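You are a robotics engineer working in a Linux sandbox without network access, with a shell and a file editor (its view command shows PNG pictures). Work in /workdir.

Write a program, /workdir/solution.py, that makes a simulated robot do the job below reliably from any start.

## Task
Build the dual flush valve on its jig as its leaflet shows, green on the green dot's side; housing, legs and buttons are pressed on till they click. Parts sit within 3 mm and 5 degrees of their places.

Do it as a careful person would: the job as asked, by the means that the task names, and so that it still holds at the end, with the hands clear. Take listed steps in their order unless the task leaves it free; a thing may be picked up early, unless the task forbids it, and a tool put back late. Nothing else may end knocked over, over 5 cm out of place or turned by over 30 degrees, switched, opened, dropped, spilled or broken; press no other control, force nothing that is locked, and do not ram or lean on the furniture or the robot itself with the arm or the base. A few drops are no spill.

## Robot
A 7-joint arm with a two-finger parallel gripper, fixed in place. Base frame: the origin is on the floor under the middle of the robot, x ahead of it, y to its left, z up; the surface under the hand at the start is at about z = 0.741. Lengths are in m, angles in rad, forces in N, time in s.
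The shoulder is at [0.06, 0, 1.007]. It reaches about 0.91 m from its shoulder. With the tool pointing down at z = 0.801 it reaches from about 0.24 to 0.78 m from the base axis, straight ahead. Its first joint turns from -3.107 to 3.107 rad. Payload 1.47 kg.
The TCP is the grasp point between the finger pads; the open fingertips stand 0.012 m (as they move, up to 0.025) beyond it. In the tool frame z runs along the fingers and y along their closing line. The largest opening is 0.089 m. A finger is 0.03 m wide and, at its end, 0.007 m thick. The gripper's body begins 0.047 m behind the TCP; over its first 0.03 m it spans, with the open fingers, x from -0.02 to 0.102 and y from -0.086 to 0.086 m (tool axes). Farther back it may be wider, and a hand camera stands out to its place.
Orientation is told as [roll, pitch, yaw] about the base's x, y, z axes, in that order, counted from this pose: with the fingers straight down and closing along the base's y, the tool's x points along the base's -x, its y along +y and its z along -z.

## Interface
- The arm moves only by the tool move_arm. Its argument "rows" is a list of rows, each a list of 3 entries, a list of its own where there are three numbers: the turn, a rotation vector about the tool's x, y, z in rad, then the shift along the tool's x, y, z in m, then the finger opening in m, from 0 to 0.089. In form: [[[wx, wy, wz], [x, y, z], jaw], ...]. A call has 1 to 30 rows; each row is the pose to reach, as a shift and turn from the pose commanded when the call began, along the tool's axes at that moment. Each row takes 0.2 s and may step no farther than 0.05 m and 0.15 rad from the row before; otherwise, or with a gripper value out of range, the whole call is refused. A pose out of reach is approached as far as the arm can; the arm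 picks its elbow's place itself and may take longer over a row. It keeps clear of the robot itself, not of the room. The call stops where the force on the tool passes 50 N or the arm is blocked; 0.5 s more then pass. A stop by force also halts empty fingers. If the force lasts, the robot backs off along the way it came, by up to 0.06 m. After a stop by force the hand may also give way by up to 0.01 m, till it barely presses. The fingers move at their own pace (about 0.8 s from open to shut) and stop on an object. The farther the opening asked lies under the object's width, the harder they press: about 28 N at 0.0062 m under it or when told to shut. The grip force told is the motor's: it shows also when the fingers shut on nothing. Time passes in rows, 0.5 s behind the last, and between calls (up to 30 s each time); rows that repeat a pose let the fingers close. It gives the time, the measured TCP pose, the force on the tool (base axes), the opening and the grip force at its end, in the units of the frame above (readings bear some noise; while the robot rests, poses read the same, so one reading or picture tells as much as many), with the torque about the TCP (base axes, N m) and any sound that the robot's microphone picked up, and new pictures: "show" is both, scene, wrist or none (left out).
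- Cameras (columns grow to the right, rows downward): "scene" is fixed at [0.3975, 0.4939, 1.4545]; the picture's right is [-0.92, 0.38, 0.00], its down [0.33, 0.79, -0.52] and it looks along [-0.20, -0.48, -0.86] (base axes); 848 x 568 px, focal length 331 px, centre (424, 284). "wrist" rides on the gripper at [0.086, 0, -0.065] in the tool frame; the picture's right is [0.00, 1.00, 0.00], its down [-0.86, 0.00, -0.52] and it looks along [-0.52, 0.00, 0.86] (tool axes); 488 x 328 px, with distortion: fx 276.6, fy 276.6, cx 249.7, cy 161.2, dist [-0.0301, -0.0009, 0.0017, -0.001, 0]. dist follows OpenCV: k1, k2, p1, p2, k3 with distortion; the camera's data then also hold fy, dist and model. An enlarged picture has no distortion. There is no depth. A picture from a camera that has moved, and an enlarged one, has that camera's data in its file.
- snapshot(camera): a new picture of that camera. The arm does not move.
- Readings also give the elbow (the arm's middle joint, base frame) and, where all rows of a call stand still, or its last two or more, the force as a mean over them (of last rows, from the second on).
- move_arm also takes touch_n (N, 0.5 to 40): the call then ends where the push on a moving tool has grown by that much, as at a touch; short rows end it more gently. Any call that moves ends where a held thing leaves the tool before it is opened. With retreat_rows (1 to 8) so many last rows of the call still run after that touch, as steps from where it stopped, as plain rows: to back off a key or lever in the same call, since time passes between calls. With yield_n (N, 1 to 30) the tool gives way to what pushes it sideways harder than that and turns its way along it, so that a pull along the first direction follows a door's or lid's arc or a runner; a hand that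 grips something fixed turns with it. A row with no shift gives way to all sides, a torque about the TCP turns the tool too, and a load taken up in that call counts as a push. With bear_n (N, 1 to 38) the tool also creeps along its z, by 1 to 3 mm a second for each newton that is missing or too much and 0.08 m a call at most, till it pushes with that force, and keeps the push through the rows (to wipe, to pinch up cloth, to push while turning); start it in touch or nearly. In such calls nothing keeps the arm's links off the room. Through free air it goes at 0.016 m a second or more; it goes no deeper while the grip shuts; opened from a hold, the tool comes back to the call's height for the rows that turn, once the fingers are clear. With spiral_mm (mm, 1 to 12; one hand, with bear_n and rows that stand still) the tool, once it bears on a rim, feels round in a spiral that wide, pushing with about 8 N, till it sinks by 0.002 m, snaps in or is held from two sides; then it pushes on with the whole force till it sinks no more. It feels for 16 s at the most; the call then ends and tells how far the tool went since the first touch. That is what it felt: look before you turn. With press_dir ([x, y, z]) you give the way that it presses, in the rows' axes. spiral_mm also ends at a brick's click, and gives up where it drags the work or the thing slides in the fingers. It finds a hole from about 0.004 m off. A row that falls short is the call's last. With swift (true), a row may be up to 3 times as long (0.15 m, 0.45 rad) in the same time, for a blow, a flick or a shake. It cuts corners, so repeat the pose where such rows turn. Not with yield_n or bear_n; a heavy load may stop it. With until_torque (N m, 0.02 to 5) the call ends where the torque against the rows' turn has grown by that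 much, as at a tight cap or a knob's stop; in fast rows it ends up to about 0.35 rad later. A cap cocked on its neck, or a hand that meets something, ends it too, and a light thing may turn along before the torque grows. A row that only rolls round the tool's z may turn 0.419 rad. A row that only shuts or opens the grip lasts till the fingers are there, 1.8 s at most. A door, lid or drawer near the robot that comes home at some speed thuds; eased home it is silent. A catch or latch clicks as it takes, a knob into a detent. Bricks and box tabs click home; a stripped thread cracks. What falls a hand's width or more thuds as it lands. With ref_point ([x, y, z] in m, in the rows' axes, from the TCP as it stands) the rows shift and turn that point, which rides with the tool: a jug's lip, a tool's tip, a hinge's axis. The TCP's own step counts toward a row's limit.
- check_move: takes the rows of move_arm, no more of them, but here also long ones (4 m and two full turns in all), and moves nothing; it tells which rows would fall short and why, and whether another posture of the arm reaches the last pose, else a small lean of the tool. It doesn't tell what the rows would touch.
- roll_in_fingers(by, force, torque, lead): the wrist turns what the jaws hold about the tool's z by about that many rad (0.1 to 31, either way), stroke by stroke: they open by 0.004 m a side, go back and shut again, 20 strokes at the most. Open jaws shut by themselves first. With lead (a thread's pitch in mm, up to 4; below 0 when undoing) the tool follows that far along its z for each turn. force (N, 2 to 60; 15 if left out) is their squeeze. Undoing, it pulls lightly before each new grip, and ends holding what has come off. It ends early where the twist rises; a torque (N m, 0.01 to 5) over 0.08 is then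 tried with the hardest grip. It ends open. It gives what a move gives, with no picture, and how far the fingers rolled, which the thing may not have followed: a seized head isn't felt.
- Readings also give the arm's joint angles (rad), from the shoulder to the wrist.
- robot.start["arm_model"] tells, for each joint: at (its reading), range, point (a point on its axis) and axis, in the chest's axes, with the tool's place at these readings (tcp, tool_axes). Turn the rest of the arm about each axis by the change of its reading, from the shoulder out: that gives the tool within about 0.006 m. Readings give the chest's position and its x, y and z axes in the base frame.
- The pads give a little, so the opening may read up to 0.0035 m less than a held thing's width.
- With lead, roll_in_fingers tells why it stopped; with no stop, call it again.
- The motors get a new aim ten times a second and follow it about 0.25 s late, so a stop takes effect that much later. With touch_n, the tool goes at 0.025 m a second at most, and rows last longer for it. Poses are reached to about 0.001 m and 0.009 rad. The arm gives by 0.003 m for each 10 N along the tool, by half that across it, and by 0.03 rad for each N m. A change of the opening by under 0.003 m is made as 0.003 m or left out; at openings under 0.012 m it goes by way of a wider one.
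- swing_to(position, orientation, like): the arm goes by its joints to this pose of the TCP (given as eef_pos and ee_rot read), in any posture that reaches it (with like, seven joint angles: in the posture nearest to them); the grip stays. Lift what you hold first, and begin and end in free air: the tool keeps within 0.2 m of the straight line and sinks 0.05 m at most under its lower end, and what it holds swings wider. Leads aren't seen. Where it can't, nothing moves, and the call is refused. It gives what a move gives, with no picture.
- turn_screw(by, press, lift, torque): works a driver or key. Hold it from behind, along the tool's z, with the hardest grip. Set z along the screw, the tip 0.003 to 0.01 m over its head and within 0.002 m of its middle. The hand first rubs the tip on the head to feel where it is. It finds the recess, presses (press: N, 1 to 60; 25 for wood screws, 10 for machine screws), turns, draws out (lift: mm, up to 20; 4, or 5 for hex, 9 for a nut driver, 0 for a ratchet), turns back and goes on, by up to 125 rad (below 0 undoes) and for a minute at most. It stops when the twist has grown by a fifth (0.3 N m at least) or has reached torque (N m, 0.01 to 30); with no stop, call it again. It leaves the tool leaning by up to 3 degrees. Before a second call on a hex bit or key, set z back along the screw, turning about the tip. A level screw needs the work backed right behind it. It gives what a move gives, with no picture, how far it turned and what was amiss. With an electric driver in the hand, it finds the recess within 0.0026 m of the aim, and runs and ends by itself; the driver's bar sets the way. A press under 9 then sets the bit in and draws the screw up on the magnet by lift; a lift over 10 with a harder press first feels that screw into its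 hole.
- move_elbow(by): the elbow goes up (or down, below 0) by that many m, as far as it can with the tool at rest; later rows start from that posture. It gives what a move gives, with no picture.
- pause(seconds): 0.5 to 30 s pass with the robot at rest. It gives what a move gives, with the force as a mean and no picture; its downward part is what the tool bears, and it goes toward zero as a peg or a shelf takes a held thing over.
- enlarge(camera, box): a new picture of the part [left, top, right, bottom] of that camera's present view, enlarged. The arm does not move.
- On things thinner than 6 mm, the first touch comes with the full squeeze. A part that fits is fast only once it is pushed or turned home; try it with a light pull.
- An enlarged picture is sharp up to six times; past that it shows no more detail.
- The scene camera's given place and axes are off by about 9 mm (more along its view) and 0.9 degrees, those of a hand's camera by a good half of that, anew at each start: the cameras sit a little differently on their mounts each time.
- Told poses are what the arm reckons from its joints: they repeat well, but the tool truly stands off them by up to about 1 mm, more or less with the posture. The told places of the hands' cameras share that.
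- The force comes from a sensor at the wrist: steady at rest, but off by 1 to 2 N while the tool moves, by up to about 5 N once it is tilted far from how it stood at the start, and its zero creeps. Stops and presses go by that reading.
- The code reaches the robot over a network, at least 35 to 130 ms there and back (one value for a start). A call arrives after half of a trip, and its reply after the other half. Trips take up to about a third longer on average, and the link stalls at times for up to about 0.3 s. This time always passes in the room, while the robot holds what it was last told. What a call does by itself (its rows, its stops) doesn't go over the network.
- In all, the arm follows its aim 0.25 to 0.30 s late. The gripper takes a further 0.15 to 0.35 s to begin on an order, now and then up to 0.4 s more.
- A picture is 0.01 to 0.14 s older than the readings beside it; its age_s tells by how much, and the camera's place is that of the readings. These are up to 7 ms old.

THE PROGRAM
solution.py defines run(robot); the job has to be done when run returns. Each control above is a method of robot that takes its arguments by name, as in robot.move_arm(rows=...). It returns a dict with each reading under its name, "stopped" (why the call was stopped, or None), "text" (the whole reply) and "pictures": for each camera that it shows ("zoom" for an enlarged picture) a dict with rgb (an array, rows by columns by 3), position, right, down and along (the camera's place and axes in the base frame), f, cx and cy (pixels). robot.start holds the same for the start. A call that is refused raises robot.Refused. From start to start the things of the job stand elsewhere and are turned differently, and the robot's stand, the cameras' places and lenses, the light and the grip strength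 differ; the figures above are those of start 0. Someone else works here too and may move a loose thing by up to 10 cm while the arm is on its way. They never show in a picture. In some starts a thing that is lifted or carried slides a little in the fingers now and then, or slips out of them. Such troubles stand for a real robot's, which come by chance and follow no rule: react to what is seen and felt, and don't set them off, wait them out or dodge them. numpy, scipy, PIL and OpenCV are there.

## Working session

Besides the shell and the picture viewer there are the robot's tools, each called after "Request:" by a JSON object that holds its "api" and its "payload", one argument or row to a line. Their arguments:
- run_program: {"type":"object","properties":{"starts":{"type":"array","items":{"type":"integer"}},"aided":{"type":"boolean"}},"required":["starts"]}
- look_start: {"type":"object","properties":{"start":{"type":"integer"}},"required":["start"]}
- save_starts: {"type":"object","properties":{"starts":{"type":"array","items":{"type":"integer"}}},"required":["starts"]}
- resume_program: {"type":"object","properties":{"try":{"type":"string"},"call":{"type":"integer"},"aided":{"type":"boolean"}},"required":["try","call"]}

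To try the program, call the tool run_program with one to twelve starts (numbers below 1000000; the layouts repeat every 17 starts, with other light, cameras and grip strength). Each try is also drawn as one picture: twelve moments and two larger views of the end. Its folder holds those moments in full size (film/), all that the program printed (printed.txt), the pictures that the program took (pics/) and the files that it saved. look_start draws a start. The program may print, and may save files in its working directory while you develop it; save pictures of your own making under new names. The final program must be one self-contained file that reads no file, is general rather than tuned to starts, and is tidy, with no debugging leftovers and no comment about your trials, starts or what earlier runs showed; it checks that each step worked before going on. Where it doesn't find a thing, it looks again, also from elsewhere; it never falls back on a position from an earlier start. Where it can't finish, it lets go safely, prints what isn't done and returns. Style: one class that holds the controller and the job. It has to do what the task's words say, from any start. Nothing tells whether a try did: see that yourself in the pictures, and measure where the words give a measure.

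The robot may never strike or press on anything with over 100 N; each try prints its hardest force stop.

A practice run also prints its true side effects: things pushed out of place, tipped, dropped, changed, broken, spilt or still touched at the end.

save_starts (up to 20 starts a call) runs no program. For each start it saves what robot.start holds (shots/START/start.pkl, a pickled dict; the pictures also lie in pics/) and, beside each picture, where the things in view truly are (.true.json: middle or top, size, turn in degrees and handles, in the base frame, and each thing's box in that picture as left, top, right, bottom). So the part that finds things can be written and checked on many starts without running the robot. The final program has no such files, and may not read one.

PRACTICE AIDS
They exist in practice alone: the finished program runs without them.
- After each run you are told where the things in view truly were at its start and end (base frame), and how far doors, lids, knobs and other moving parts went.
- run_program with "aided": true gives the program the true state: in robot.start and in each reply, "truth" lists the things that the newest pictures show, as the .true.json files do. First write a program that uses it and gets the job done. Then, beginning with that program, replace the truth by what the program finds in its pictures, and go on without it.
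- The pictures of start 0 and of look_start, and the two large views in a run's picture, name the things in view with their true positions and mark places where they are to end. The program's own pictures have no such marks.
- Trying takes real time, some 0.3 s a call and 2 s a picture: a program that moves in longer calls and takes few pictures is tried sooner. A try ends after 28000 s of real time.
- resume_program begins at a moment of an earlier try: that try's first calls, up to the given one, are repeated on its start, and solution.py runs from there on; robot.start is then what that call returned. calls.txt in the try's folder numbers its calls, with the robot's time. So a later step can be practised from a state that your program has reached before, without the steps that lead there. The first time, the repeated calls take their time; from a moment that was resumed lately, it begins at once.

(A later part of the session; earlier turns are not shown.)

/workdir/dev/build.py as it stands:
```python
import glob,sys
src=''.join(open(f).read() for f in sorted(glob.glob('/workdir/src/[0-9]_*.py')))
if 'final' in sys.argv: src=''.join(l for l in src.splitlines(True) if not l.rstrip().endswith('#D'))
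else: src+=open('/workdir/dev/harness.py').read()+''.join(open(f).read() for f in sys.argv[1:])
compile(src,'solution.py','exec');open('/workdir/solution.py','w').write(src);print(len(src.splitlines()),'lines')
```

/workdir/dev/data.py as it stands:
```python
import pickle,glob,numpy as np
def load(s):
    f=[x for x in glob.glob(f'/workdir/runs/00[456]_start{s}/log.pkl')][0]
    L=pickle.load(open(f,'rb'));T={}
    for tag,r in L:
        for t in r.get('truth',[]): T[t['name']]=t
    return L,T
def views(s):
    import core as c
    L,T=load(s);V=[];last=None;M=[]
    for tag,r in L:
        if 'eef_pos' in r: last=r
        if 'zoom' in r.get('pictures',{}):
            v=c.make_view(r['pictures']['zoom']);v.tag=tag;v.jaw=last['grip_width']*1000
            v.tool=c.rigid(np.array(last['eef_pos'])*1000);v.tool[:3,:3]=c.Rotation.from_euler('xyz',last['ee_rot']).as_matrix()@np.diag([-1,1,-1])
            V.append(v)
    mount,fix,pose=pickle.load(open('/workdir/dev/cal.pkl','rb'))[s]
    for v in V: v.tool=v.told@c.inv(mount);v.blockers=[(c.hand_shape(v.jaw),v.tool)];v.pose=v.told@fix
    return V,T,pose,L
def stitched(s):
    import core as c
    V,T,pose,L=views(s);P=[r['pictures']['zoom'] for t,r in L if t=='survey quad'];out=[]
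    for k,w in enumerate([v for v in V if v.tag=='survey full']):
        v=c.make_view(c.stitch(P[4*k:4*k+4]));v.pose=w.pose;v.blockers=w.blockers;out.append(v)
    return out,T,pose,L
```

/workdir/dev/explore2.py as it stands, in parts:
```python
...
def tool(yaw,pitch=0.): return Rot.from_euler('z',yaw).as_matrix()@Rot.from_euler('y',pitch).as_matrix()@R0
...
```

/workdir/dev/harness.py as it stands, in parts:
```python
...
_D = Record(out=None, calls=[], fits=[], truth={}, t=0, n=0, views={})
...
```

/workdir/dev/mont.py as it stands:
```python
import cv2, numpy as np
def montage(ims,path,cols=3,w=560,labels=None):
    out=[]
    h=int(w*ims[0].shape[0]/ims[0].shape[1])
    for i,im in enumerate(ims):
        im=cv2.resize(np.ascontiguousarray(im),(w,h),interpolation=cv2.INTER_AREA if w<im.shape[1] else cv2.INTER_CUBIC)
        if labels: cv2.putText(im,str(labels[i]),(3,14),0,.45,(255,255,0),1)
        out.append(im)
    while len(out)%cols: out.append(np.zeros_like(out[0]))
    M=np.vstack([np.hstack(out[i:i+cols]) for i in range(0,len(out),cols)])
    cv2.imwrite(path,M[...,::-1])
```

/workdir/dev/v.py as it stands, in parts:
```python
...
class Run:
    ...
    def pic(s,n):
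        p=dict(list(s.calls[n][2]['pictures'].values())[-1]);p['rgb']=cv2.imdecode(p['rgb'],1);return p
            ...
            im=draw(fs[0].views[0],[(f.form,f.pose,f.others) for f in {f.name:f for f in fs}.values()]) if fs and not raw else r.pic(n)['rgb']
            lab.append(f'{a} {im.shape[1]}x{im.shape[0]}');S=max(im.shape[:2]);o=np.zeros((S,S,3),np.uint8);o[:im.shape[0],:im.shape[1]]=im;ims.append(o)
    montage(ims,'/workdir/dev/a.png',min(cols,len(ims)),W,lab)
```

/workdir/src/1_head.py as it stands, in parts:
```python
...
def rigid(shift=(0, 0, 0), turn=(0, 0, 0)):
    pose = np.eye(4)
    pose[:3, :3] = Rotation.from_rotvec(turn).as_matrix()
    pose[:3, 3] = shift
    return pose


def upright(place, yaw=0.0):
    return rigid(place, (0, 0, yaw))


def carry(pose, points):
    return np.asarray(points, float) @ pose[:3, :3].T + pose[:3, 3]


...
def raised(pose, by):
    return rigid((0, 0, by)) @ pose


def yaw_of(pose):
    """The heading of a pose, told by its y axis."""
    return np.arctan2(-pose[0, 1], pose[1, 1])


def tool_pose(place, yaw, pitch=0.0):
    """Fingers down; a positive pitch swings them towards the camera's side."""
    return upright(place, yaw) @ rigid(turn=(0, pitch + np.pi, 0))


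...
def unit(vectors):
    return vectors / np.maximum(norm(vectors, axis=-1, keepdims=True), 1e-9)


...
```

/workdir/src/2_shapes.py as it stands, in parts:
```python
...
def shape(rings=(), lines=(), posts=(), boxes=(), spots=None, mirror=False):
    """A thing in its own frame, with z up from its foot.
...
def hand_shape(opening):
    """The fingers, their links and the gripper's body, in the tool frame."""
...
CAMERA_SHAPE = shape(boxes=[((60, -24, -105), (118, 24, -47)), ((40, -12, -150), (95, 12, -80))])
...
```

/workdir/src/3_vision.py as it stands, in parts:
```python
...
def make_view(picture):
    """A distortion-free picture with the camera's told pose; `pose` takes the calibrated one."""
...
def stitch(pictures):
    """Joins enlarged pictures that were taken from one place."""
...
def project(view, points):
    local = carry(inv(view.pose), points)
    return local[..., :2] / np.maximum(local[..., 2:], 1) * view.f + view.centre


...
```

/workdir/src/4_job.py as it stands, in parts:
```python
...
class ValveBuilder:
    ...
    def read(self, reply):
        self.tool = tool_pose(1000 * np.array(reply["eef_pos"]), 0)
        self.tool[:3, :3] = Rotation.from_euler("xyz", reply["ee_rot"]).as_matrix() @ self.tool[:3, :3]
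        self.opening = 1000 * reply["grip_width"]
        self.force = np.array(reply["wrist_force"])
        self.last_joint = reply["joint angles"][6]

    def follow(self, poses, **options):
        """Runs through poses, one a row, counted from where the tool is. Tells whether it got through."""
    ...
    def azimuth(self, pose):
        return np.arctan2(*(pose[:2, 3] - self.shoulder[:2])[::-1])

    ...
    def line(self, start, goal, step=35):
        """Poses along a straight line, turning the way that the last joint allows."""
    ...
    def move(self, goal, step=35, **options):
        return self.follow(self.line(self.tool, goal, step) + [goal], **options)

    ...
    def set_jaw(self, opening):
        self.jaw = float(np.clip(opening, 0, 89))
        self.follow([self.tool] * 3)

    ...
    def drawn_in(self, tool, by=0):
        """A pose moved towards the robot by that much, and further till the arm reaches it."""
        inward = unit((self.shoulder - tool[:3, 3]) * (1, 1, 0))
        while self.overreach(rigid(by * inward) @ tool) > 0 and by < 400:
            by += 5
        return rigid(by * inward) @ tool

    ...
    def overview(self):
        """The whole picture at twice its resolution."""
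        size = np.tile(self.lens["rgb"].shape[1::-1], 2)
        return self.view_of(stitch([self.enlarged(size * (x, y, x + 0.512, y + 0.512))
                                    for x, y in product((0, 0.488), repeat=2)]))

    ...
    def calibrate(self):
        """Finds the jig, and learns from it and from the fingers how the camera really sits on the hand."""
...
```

```bash
cd /workdir && grep -e pressed runs/007_start5/log.txt | tr -d '[]' | awk '{printf "%s/%.0f,%.0f,%.0f ",$3,$4,$5,$6}'; echo; cd dev; python3 - <<'E'
from v import *
r=Run('007_start5')
print(r.calls[185][2]['text']);print([r.calls[i][2]['grasp_force'] for i in (45,63,85,129,166)])
r=Run('007_start3');print([r.calls[i][2]['grasp_force'] for i in (45,66,88,132,171,264,284)])
print([(i,c[2].get('time_s')) for i,c in enumerate(r.calls[:82]) if c[0]=='move_arm'])
E
cat > exp1.py <<'E'

def _run(robot):
    b=ValveBuilder.__new__(ValveBuilder);b.robot=robot;b.read(robot.start);b.jaw=6;b.clicks=0
    for box in ([208,0,290,55],[205,40,295,100],[190,200,310,280],[180,234,320,328]): robot.enlarge(camera='wrist',box=box)
    def call(poses,**kw):
        t=b.tool;b.follow(poses,**kw);r=_D.calls[-1][2];print(kw,r['time_s'],(b.tool-t)[:3,3],b.force,r['text'].split('time_s')[0][:420],r.get('heard'))
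    call([rigid((2.,-2.,0))@b.tool]*2)
    call(b.line(b.tool,raised(b.tool,-9),1),touch_n=3)
    call([b.tool]*3,bear_n=10,spiral_mm=5)
    robot.enlarge(camera='wrist',box=[0,0,488,328])
    call([b.tool]*10,bear_n=10,yield_n=2)
    call([b.tool]*10,bear_n=20,yield_n=2)
    call([b.tool]*10,bear_n=20)
    b.jaw=22
    call([b.tool]*10,bear_n=1)
E
cd ..; python3 dev/build.py dev/exp1.py; sed -n '170,178p' runs/007_start5/calls.txt; grep -e '^17[0-8]' runs/007_start5/log.txt | cut -c1-100
```

```text
1.79/1,-3,2 1.69/1,-4,6 1.59/2,-6,8 1.49/2,-6,12 1.49/2,-7,13 1.29/2,-9,17 0.59/2,-9,17 -0.91/2,-10,18 -2.61/2,-9,18 -3.91/2,-9,18 -5.51/1,-8,18 -6.71/2,-9,18 -9.01/1,-8,16 -13.31/1,-8,12 1.82/-0,0,2 1.82/-0,-0,6 1.72/0,-2,8 1.72/0,-2,11 1.62/0,-3,12 1.12/0,-3,15 0.12/1,-7,17 0.12/1,-9,19 0.12/2,-11,23 0.12/1,-10,24 -5.08/0,-8,19 -5.08/1,-9,21 -5.08/1,-11,24 -9.38/0,-8,19 15.09/-1,-1,2 12.49/-0,-0,0 11.39/-0,0,0 9.69/-0,0,0 8.69/-0,-0,0 6.89/0,-0,0 5.69/0,-0,0 3.79/0,-0,0 3.69/0,-0,2 3.49/0,-1,6 3.49/-0,-2,8 3.39/0,-3,9 3.30/0,-2,12 3.20/0,-3,13 
time_s: 331.6
eef_pos: [0.4117, 0.4169, 0.8792]
ee_rot: [0.0, 0.009, -0.834]
wrist_force: [-4.3, -5.6, 17.2]
ft_torque: [-0.18, 0.12, 0.02]
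grip_width: 0.014
grasp_force: 16.8
joint angles: [0.192, 0.454, 0.766, 1.85, -0.363, 0.984, -1.194]
elbow: [0.212, 0.067, 1.2541]
joints allow a turn about the tool's z of: [4.538, -2.269]
chest position: [-0.0002, -0.0004, 1.007]
chest axes: [[1.0, 0.0, 0.0004], [0.0, 1.0, 0.0004], [-0.0004, -0.0004, 1.0]]
heard: snap
[13.9, 19.6, 19.0, 20.1, 16.5]
[16.8, 27.2, 27.1, 27.8, 17.9, 28.1, 26.8]
[(1, 1.4), (2, 6.0), (4, 12.8), (5, 14.6), (6, 15.8), (8, 18.1), (9, 19.3), (12, 22.9), (13, 24.1), (16, 27.6), (17, 28.9), (19, 36.9), (20, 37.9), (21, 39.1), (26, 43.5), (27, 44.7), (32, 47.9), (33, 49.1), (38, 67.7), (39, 69.1), (40, 70.1), (42, 71.3), (43, 73.1), (44, 74.7), (45, 77.1), (47, 79.4), (48, 83.5), (51, 85.6), (52, 86.6), (53, 87.6), (54, 88.6), (55, 91.4), (56, 95.4), (57, 97.6), (58, 99.2), (59, 100.8), (61, 104.0), (63, 105.2), (64, 108.0), (65, 109.8), (66, 112.0), (68, 114.3), (69, 118.2), (72, 120.4), (73, 121.4), (74, 122.4), (75, 123.4), (76, 126.0), (77, 129.0), (78, 131.5), (79, 133.1), (80, 135.5)]
1034 lines
170 310.3 s enlarge
171 310.5 s enlarge
172 312.6 s move_arm
173 313.6 s move_arm
174 314.7 s move_arm
175 315.8 s move_arm
176 318.7 s move_arm
177 320.1 s move_arm
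178 322.5 s move_arm
170   in hand s0.70 v0.71 d(0.16 -0.09 -0.42|-2 -17 0) T(-0.3 0.6 1.3 tilt 0)
171   measure jig s0.84 v0.59 d(0.16 0.22 -0.18|0 0 -1) T(1.2 0.4 -0.6 tilt 0)
171   guides [0.16 0.26 -0. ]
172    settle [0.21 -0.59 0.08] [4.52 -1.02 2.2 ]
173    settle [0.54 0.68 -0.12] [4.49 -2.02 4.2 ]
174    settle [-0.76 -0.12 -0.02] [4.49 -2.02 4.2 ]
176   lowered True 10.12 [-0.42 -0.16 -0.1 ] [0.63 -0.1 10.12]
177   lowered True 5.02 [0.08 -0.21 -0.2 ] [-0.73 0.2 5.02]
178     STOP stopped in row 8: the force on the tool changed by as much as was asked; the commanded 
178   lowered False 1.92 [-0.07 0.07 0.8 ] [-0.52 -0.25 1.92]
```

Request:
{"api": "resume_program", "payload": {
  "try": "007_start5",
  "call": 174,
  "aided": true
}}

```text
start 5: the program ran to its end; ended at 316 s after 5 calls; force stops 0; side effects: flush leg0 is still touched; picture: runs/008_start5/film.png
truly, at the start (base frame, m): seal ring middle [0.309, 0.291, 0.738], turned -146.0 degrees; plunger tube middle [0.259, 0.506, 0.776], turned -123.0 degrees; yellow float middle [0.261, 0.421, 0.749], turned -149.0 degrees; ring weight middle [0.362, 0.481, 0.74], turned -152.0 degrees; black bridge middle [0.374, 0.205, 0.742], turned 65.0 degrees; green push rod middle [0.67, 0.261, 0.775], turned -54.0 degrees; blue push rod middle [0.697, 0.224, 0.775], turned -54.0 degrees; button bezel middle [0.524, 0.137, 0.74], turned -70.0 degrees; valve housing middle [0.315, 0.571, 0.766], turned 88.0 degrees; bridge leg middle [0.616, 0.336, 0.802], turned -54.0 degrees; bridge leg middle [0.643, 0.299, 0.802], turned -54.0 degrees; large flush button middle [0.449, 0.071, 0.746], turned -33.0 degrees; small flush button middle [0.661, 0.151, 0.746], turned 33.0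 degrees; valve base middle [0.44, 0.384, 0.774], turned -48.0 degrees; drilled block middle [0.657, 0.28, 0.745], turned -54.0 degrees; bench vice screw bar middle [0.713, 0.416, 0.9], turned to 0.0 degrees (shut 0.0, open 200.0)
truly, at the end (base frame, m): plunger tube middle [0.441, 0.385, 0.824], turned -152.0 degrees; black bridge middle [0.374, 0.205, 0.742], turned 65.0 degrees; button bezel middle [0.524, 0.137, 0.74], turned -70.0 degrees; valve housing middle [0.441, 0.385, 0.807], turned 63.0 degrees; bridge leg middle [0.415, 0.415, 0.855], turned -40.0 degrees; large flush button middle [0.449, 0.071, 0.746], turned -33.0 degrees; small flush button middle [0.661, 0.151, 0.746], turned 33.0 degrees; valve base middle [0.44, 0.384, 0.774], turned -48.0 degrees; leaflet middle [0.51, 0.627, 0.866], turned -48.0 degrees; bench vice screw bar middle [0.713, 0.416, 0.9], turned to 0.0 degrees (shut 0.0, open 200.0); drilled block middle [0.657, 0.28, 0.745], turned -54.0 degrees; bench vice jaw middle [0.768, 0.466, 0.924], slid to 0.0 (shut 0.0, open 0.08); brown spares box right side middle [0.114, 0.684, 0.735], turned to -0.0 degrees (shut 90.0, open 0.0); brown spares box right back ear middle [0.18, 0.744, 0.735], turned to 0.0 degrees (shut 90.0, open 0.0)
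truly, parts that move: bench vice screw bar turns from 0 (shut) to 200 (open) degrees: 0 at the start, 0 to 0 on the way, 0 at the end; bench vice jaw slides from 0 (shut) to 80 (open) mm: 0 at the start, 0 to 0 on the way, 0 at the end; brown spares box right side turns from 90 (shut) to 0 (open) degrees: -0 at the start, -0 to -0 on the way, -0 at the end; brown spares box right back ear turns from 90 (shut) to 0 (open) degrees: 0 at the start, 0 to 0 on the way, 0 at the end
{} 316.4 [ 1.8 -1.5 -0.1] [-0.3  0.   0. ]  None
^^^^^^^^^^^^^^^^^^^^^^^^^^^
  File "solution.py", line 587, in line
    turn = self.wrist_turn(goal) - self.wrist_turn(start) + self.azimuth(goal) - self.azimuth(start)
           ~~~~~~~~~~~~~~~^^^^^^
  File "solution.py", line 581, in wrist_turn
    turn = wrap(lean_and_yaw(tool)[1] - self.azimuth(tool) - np.pi)
                                        ~~~~~~~~~~~~^^^^^^
  File "solution.py", line 577, in azimuth
    return np.arctan2(*(pose[:2, 3] - self.shoulder[:2])[::-1])
                                      ^^^^^^^^^^^^^
AttributeError: 'ValveBuilder' object has no attribute 'shoulder'
```

```bash
cd /workdir && sed -i 's/b.clicks=0/b.clicks=0;b.shoulder=np.array([60,0,1007.])/' dev/exp1.py && python3 dev/build.py dev/exp1.py; wc -l src/*
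```

```text
1034 lines
   76 src/1_head.py
  165 src/2_shapes.py
  281 src/3_vision.py
  448 src/4_job.py
  970 total
```

Request:
{"api": "resume_program", "payload": {
  "try": "007_start5",
  "call": 174,
  "aided": true
}}

```text
start 5: the program ran to its end; ended at 347 s after 12 calls; force stops 0; side effects: none; picture: runs/009_start5/film.png
truly, at the start (base frame, m): seal ring middle [0.309, 0.291, 0.738], turned -146.0 degrees; plunger tube middle [0.259, 0.506, 0.776], turned -123.0 degrees; yellow float middle [0.261, 0.421, 0.749], turned -149.0 degrees; ring weight middle [0.362, 0.481, 0.74], turned -152.0 degrees; black bridge middle [0.374, 0.205, 0.742], turned 65.0 degrees; green push rod middle [0.67, 0.261, 0.775], turned -54.0 degrees; blue push rod middle [0.697, 0.224, 0.775], turned -54.0 degrees; button bezel middle [0.524, 0.137, 0.74], turned -70.0 degrees; valve housing middle [0.315, 0.571, 0.766], turned 88.0 degrees; bridge leg middle [0.616, 0.336, 0.802], turned -54.0 degrees; bridge leg middle [0.643, 0.299, 0.802], turned -54.0 degrees; large flush button middle [0.449, 0.071, 0.746], turned -33.0 degrees; small flush button middle [0.661, 0.151, 0.746], turned 33.0 degrees; valve base middle [0.44, 0.384, 0.774], turned -48.0 degrees; drilled block middle [0.657, 0.28, 0.745], turned -54.0 degrees; bench vice screw bar middle [0.713, 0.416, 0.9], turned to 0.0 degrees (shut 0.0, open 200.0)
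truly, at the end (base frame, m): plunger tube middle [0.441, 0.385, 0.824], turned -152.0 degrees; black bridge middle [0.374, 0.205, 0.742], turned 65.0 degrees; button bezel middle [0.524, 0.137, 0.74], turned -70.0 degrees; valve housing middle [0.441, 0.384, 0.807], turned 64.0 degrees; bridge leg middle [0.372, 0.469, 0.758], turned 50.0 degrees; large flush button middle [0.449, 0.071, 0.746], turned -33.0 degrees; valve base middle [0.44, 0.384, 0.774], turned -48.0 degrees; leaflet middle [0.51, 0.627, 0.866], turned -48.0 degrees; bench vice screw bar middle [0.713, 0.416, 0.9], turned to 0.0 degrees (shut 0.0, open 200.0); drilled block middle [0.657, 0.28, 0.745], turned -54.0 degrees; bench vice jaw middle [0.768, 0.466, 0.924], slid to 0.0 (shut 0.0, open 0.08); brown spares box right side middle [0.114, 0.684, 0.735], turned to -0.0 degrees (shut 90.0, open 0.0); brown spares box right back ear middle [0.18, 0.744, 0.735], turned to 0.0 degrees (shut 90.0, open 0.0)
truly, parts that move: bench vice screw bar turns from 0 (shut) to 200 (open) degrees: 0 at the start, 0 to 0 on the way, 0 at the end; bench vice jaw slides from 0 (shut) to 80 (open) mm: 0 at the start, 0 to 0 on the way, 0 at the end; brown spares box right side turns from 90 (shut) to 0 (open) degrees: -0 at the start, -0 to -0 on the way, -0 at the end; brown spares box right back ear turns from 90 (shut) to 0 (open) degrees: 0 at the start, 0 to 0 on the way, 0 at the end
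{} 316.4 [ 1.8 -1.5 -0.1] [-0.3  0.1  0. ]  None
{'touch_n': 3} 318.6 [-0.2 -0.9 -3.6] [-0.1  0.   0.3]  None
{'bear_n': 10, 'spiral_mm': 5} 335.9 [-0.9  5.2 -2.1] [-4.8 -2.4  8.7]  None
{'bear_n': 10, 'yield_n': 2} 338.7 [-2.6 -1.9 -0.5] [-2.7 -1.1  8.5]  None
{'bear_n': 20, 'yield_n': 2} 341.4 [-2.9  2.2 -0.5] [-3.   0.  19.7]  None
{'bear_n': 20} 344.1 [-0.3 -0.1 -0.1] [-3.2  0.4 19.6]  None
{'bear_n': 1} 347.2 [-1.1 -4.9 -7.7] [0.  0.2 0.2]  None
```

```bash
cd /workdir/dev && sed -i 's/S=max(im.shape\[:2\]);o=np.zeros((S,S,3),np.uint8);o\[:im.shape\[0\],:im.shape\[1\]\]=im;ims.append(o)/ims.append(im)/' v.py && python3 v.py 009_start5 w488 1 2 3 4 8 && python3 - <<'E'
from v import *
r=Run('009_start5')
for i in (7,9): print({k:v for k,v in r.calls[i][2].items() if k in('stopped',) or k not in r.calls[5][2]})
for i in range(5,12): print(i,[(t['centre'],t['tilt']) for t in r.calls[i][2]['truth'] if 'leg' in t['name']],r.calls[i][2]['ft_torque'],r.calls[i][2]['ee_rot'])
E
```

```text
{'stopped': None, 'mean force': [-0.8, -0.63, 7.73], 'the tool went since the first touch': [-0.0011, 0.0047, -0.0024]}
{'stopped': None, 'mean force': [-3.41, -1.6, 9.47]}
5 [([0.415, 0.415, 0.855], 1)] [-0.01, -0.04, 0.01] [-0.002, 0.012, -0.836]
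6 [([0.415, 0.414, 0.852], 1)] [0.0, -0.02, 0.01] [-0.002, 0.012, -0.836]
7 [([0.413, 0.418, 0.852], 5)] [-0.24, 0.45, -0.02] [-0.01, 0.019, -0.843]Traceback (most recent call last):
  File "<stdin>", line 4, in <module>
KeyError: 'ft_torque'
```

View /workdir/dev/a.png

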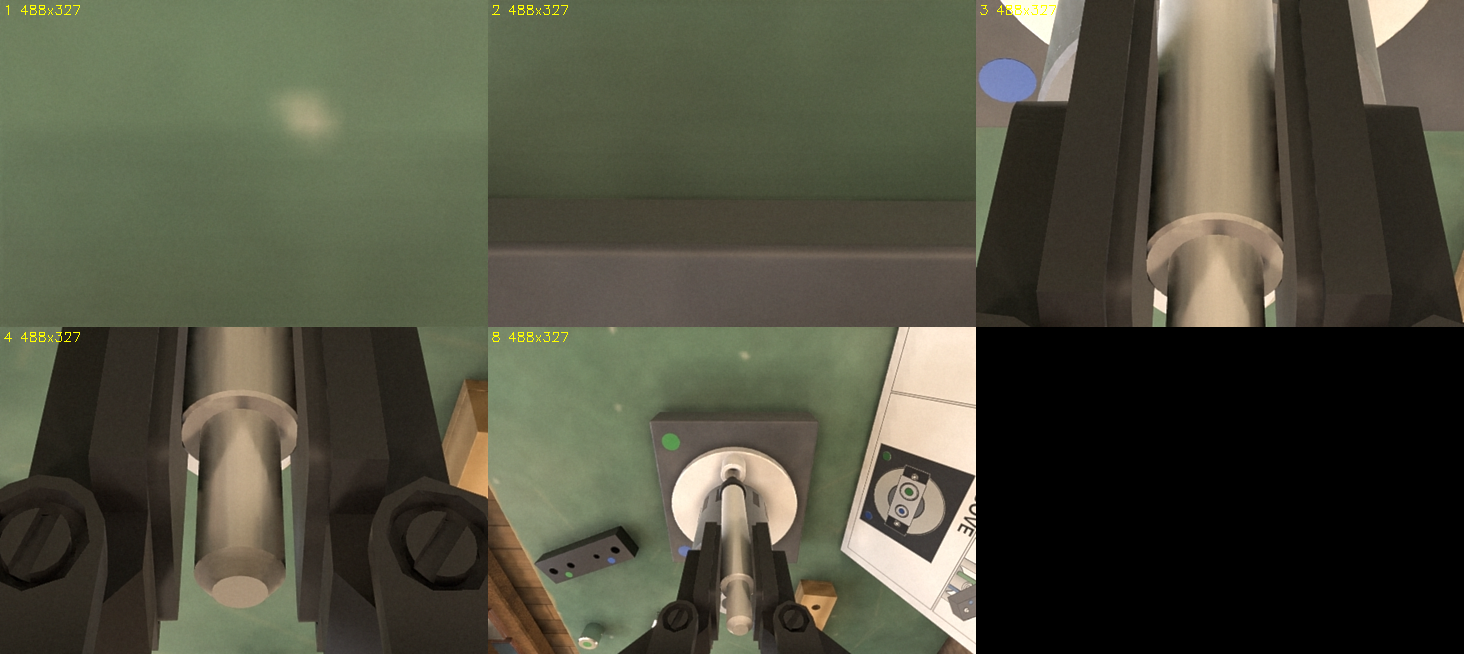

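```bash
cd /workdir
cat > dev/exp2.py <<'E'

def _run(robot):
    b=ValveBuilder(robot);b.calibrate();jig=b.places['jig'];jy=yaw_of(jig)
    def shot(tag):
        v=b.overview();print(tag,_D.n)
    for place,yaw,pitch in (((200,60,300),-np.pi/2,1.0),((330,20,260),-1.0,1.3),((60,0,260),-2.0,1.3)):
        b.move(b.drawn_in(tool_pose(carry(jig,place),jy+yaw,pitch)));shot('vice')
    sc=make_view(robot.start['pictures']['scene']);eye=sc.told[:3,3];print(eye)
    p=np.r_[eye[:2]*.98,1130];az=b.azimuth(rigid(p))
    t=tool_pose(p,az+np.pi,1.45);b.move(t);b.set_jaw(35)
    for k in range(2):
        px=project(sc,carry(b.tool,(0,0,-130)))
        robot.enlarge(camera='scene',box=[int(v) for v in np.clip(np.r_[px-(270,180),px+(270,180)],0,[848,568,848,568])]);print('hand',_D.n)
        if k==0: b.follow([b.tool@rigid(turn=(0,0,np.pi/2*i/12)) for i in range(1,13)])
    _pk.dump((jig,b.mount_error),open('cal.pkl','wb'))
E
python3 dev/build.py dev/exp2.py
```

```text
1034 lines
```

Request:
{"api": "run_program", "payload": {
  "starts": [4]
}}

```text
start 4: the program ran to its end; ended at 59 s after 40 calls; force stops 0; side effects: none; picture: runs/010_start4/film.png
truly, at the start (base frame, m): seal ring middle [0.136, 0.359, 0.734], turned 134.0 degrees; plunger tube middle [0.237, 0.467, 0.773], turned -84.0 degrees; yellow float middle [0.17, 0.602, 0.745], turned -60.0 degrees; ring weight middle [0.062, 0.571, 0.736], turned 141.0 degrees; black bridge middle [0.459, 0.186, 0.738], turned -163.0 degrees; green push rod middle [0.596, 0.286, 0.772], turned -39.0 degrees; blue push rod middle [0.632, 0.257, 0.772], turned -39.0 degrees; button bezel middle [0.283, 0.244, 0.737], turned -86.0 degrees; valve housing middle [0.099, 0.435, 0.763], turned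 60.0 degrees; bridge leg middle [0.524, 0.344, 0.798], turned -39.0 degrees; bridge leg middle [0.56, 0.315, 0.798], turned -39.0 degrees; large flush button middle [0.474, 0.08, 0.742], turned 125.0 degrees; small flush button middle [0.593, 0.466, 0.742], turned 135.0 degrees; brown spares box right front ear middle [-0.04, 0.587, 0.732], turned to -0.0 degrees (shut 90.0, open 0.0); brown spares box right side middle [0.022, 0.654, 0.732], turned to -0.0 degrees (shut 90.0, open 0.0); brown spares box wall top middle [-0.129, 0.637, 0.732], turned to -0.0 degrees (shut 90.0, open 0.0)
truly, at the end (base frame, m): seal ring middle [0.136, 0.359, 0.734], turned 134.0 degrees; plunger tube middle [0.237, 0.467, 0.773], turned -84.0 degrees; yellow float middle [0.17, 0.602, 0.745], turned -60.0 degrees; ring weight middle [0.062, 0.571, 0.736], turned 141.0 degrees; black bridge middle [0.459, 0.186, 0.738], turned -163.0 degrees; green push rod middle [0.596, 0.286, 0.772], turned -39.0 degrees; blue push rod middle [0.632, 0.257, 0.772], turned -39.0 degrees; button bezel middle [0.283, 0.244, 0.737], turned -86.0 degrees; valve housing middle [0.099, 0.435, 0.763], turned 60.0 degrees; bridge leg middle [0.524, 0.344, 0.798], turned -39.0 degrees; bridge leg middle [0.56, 0.315, 0.798], turned -39.0 degrees; large flush button middle [0.474, 0.08, 0.742], turned 125.0 degrees; small flush button middle [0.593, 0.466, 0.742], turned 135.0 degrees; leaflet middle [0.364, 0.646, 0.863], turned -42.0 degrees; bench vice jaw middle [0.693, 0.496, 0.92], slid to 0.0 (shut 0.0, open 0.08); bench vice screw bar middle [0.642, 0.441, 0.896], turned to 0.0 degrees (shut 0.0, open 200.0)
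truly, parts that move: brown spares box right front ear turns from 90 (shut) to 0 (open) degrees: -0 at the start, -0 to -0 on the way, -0 at the end; brown spares box right side turns from 90 (shut) to 0 (open) degrees: -0 at the start, -0 to -0 on the way, -0 at the end; brown spares box wall top turns from 90 (shut) to 0 (open) degrees: -0 at the start, -0 to -0 on the way, -0 at the end; bench vice screw bar turns from 0 (shut) to 200 (open) degrees: 0 at the start, 0 to 0 on the way, 0 at the end; bench vice jaw slides from 0 (shut) to 80 (open) mm: 0 at the start, 0 to 0 on the way, 0 at the end
vice 25
vice 30
vice 35
[ 397.6  648.2 1442.6]
hand 38
hand 40
```

```bash
cd /workdir/dev && cat > t11.py <<'E'
from v import *
def boxes(im,v,form,pose,sc,col=(255,0,255)):
    for lo,hi in form.boxes:
        C=np.array(list(product(*zip(lo,hi))));P=np.rint((project(v,carry(pose,C))+.5)*sc).astype(int)
        for i in range(8):
            for b in (1,2,4):
                if not i&b: cv2.line(im,tuple(P[i]),tuple(P[i|b]),col,1)
def tool_of(rep):
    t=tool_pose(1000*np.array(rep['eef_pos']),0);t[:3,:3]=Rotation.from_euler('xyz',rep['ee_rot']).as_matrix()@t[:3,:3];return t
if __name__=='__main__':
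  r=Run('010_start4');ims=[]
  for n in (38,40):
    p=r.pic(n);v=make_view(p);t=tool_of(r.calls[n-1][2]);im=cv2.resize(p['rgb'],None,fx=3,fy=3,interpolation=cv2.INTER_CUBIC)
    boxes(im,v,hand_shape(35),t,3);boxes(im,v,CAMERA_SHAPE,t,3,(0,255,255));ims.append(im)
  montage(ims,'a.png',2,900)
E
python3 t11.py
```

```text
(no output)
```

View /workdir/dev/a.png

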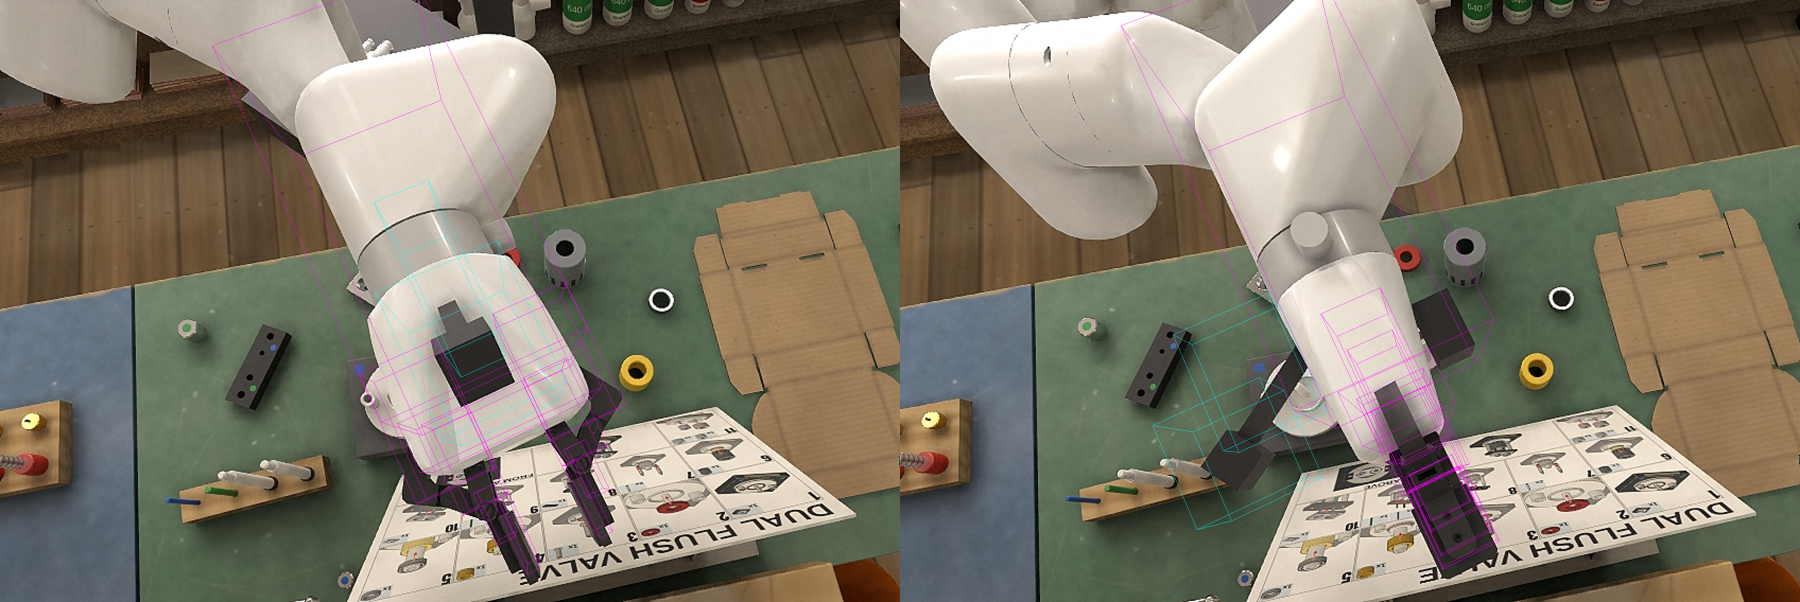

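```bash
cd /workdir/dev && cat > t12.py <<'E'
from t11 import *
r=Run('010_start4');jig,fix=pickle.load(open('../runs/010_start4/cal.pkl','rb'));ims=[];V=[]
for n in (25,30,35):
    p=stitch([r.pic(k) for k in range(n-3,n+1)]);v=make_view(p);v.pose=v.told@fix;V.append((v,p))
if __name__=='__main__':
  B=shape(boxes=eval(sys.argv[1]))
  for v,p in V:
    im=np.ascontiguousarray(np.clip(p['rgb'],0,255).astype(np.uint8));boxes(im,v,B,jig,1)
    ims.append(im)
  montage(ims,'a.png',2,900)
E
python3 t12.py "[((70, 205, 148), (250, 265, 184)), ((85, 255, 60), (235, 420, 245))]"
```

```text
(no output)
```

View /workdir/dev/a.png

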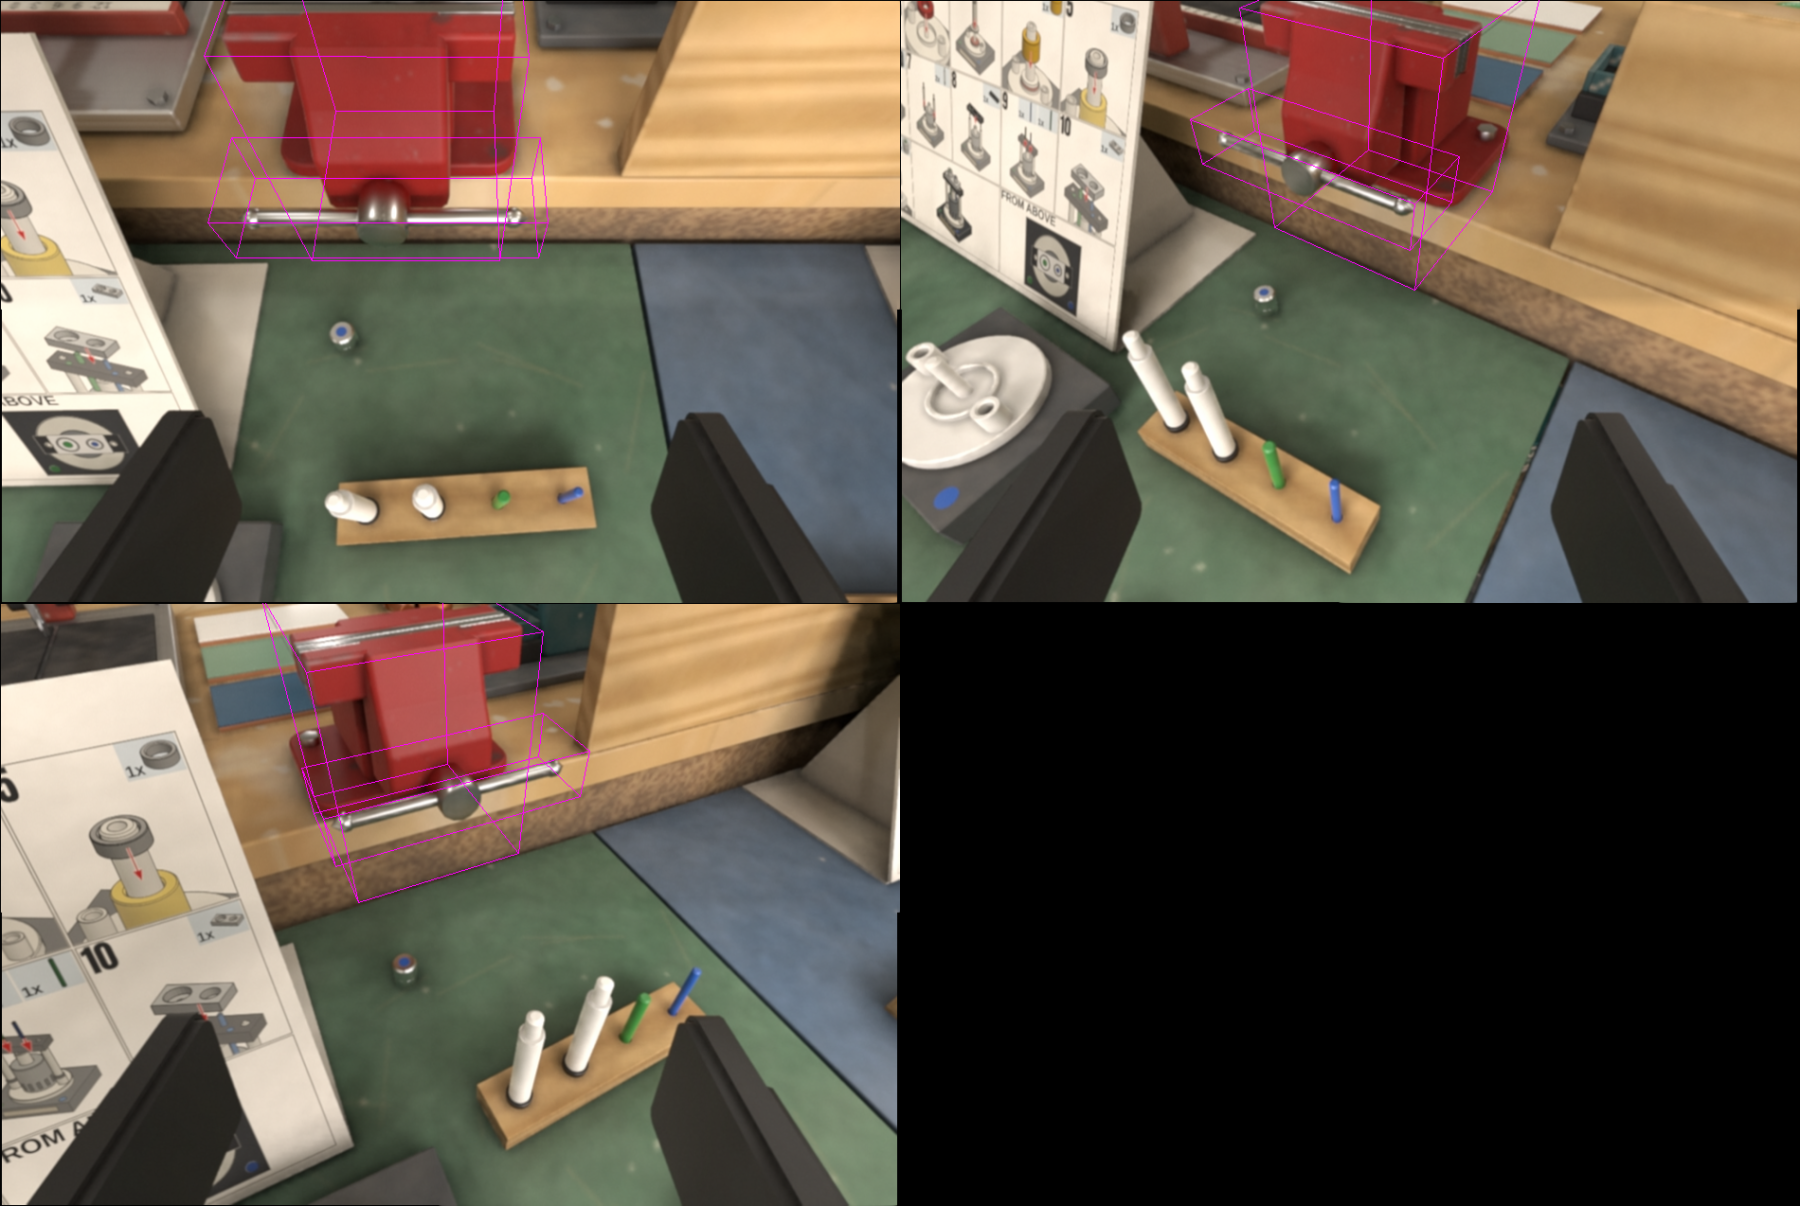

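```bash
cd /workdir/dev && python3 - <<'E'
from t12 import *
def tri(*px):
    A=0;b=0
    for (v,p),u in zip(V,px):
        if u is None: continue
        u=np.array(u)*p['rgb'].shape[1]/900;T=inv(jig)@v.pose;d=T[:3,:3]@unit(np.r_[(u-v.centre)/v.f,1]);M=np.eye(3)-np.outer(d,d);A=A+M;b=b+M@T[:3,3]
    return np.linalg.solve(A,b).round()
print('barL',tri((252,217),(324,139),(346,219)),'barR',tri((517,217),(506,207),(556,165)),'hub',tri((381,232),(402,177),(460,198)))
print('jaw knee L/R',tri((322,170),(383,124),(379,150)),tri((448,170),(447,145),(490,130)),'top',tri((292,47),(392,22),(368,54)),tri((444,47),(475,36),(477,37)))
print('wing',tri((226,42),(365,8),(306,64)),tri((516,42),(537,44),(519,30)))
print('board',tri((626,176),(652,247),(586,147)),'table edge',tri((633,243),(672,357),(597,229)))
print('leaf',tri((228,486),(220,349),(353,542)),tri((34,32),None,(168,57)),'foot',tri((266,263),(356,233),(294,340)),'strut',tri((173,288),(293,215),None))
from data import *
for s in range(17):
    L,T=load(s);J=T['valve base'];j=upright(np.r_[J['centre'][:2],J['foot_top_z'][0]]*1000,np.radians(J['yaw']));cal=pickle.load(open('cal.pkl','rb'))[s][2]
    B=T['black bridge'];c=np.array(B['centre'])*1000
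    print(s,carry(inv(cal),np.array(T['bench vice screw bar']['centre'])*1000).round(),'bridge',carry(inv(j),c)[:2].round(),'yaw',(B['yaw']-J['yaw']+90)%180-90,'to radial %.0f'%((B['yaw']-np.degrees(np.arctan2(c[1],c[0]-60))+90)%180-90),'r %.0f'%np.hypot(c[1],c[0]-60),'block',carry(inv(j),np.array(T['drilled block']['centre'])*1000)[:2].round())
E
```

```text
barL [ 84. 220. 167.] barR [237. 222. 165.] hub [159. 214. 164.]
jaw knee L/R [122. 246. 182.] [192. 230. 194.] top [123. 264. 242.] [192. 258. 246.]
wing [ 89. 275. 239.] [227. 267. 244.]
board [322. 291. 122.] table edge [368. 306.   5.]
leaf [28. 95.  2.] [ 23. 247. 263.] foot [ 24. 286.   3.] strut [-50. 260.  11.]
0 [160. 223. 166.] bridge [275. 190.] yaw 20.0 to radial -56 r 738 block [203.  40.]
1 [159. 223. 166.] bridge [ 202. -163.] yaw 56.0 to radial -13 r 477 block [225. -33.]
2 [161. 223. 167.] bridge [225. 128.] yaw 7.0 to radial -69 r 761 block [249.   0.]
3 [160. 223. 166.] bridge [  36. -201.] yaw 16.0 to radial -82 r 351 block [162. 125.]
4 [159. 224. 165.] bridge [199. -87.] yaw 60.0 to radial -8 r 440 block [208.  78.]
5 [160. 223. 166.] bridge [  89. -169.] yaw -67.0 to radial 32 r 375 block [222.  92.]
6 [161. 223. 166.] bridge [161. -94.] yaw -65.0 to radial 39 r 400 block [199.  77.]
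7 [162. 222. 167.] bridge [124. -71.] yaw -84.0 to radial 20 r 566 block [193.  47.]
8 [161. 223. 166.] bridge [ 294. -135.] yaw 71.0 to radial 1 r 518 block [204.  29.]
9 [160. 223. 166.] bridge [114. -15.] yaw -86.0 to radial 17 r 504 block [253. -37.]
10 [159. 223. 166.] bridge [  76. -113.] yaw -3.0 to radial 81 r 364 block [209. 126.]
11 [158. 224. 167.] bridge [ 368. -125.] yaw 29.0 to radial -30 r 527 block [195.  11.]
12 [161. 223. 167.] bridge [367. 192.] yaw 37.0 to radial -26 r 771 block [197.  37.]
13 [161. 224. 166.] bridge [193. 141.] yaw 17.0 to radial -60 r 781 block [244.  58.]
14 [160. 223. 165.] bridge [373. -80.] yaw -14.0 to radial -69 r 560 block [180.  21.]
15 [159. 224. 167.] bridge [ -29. -152.] yaw 19.0 to radial -86 r 404 block [246. -74.]
16 [160. 223. 166.] bridge [368.  65.] yaw 16.0 to radial -43 r 649 block [172. 151.]
```

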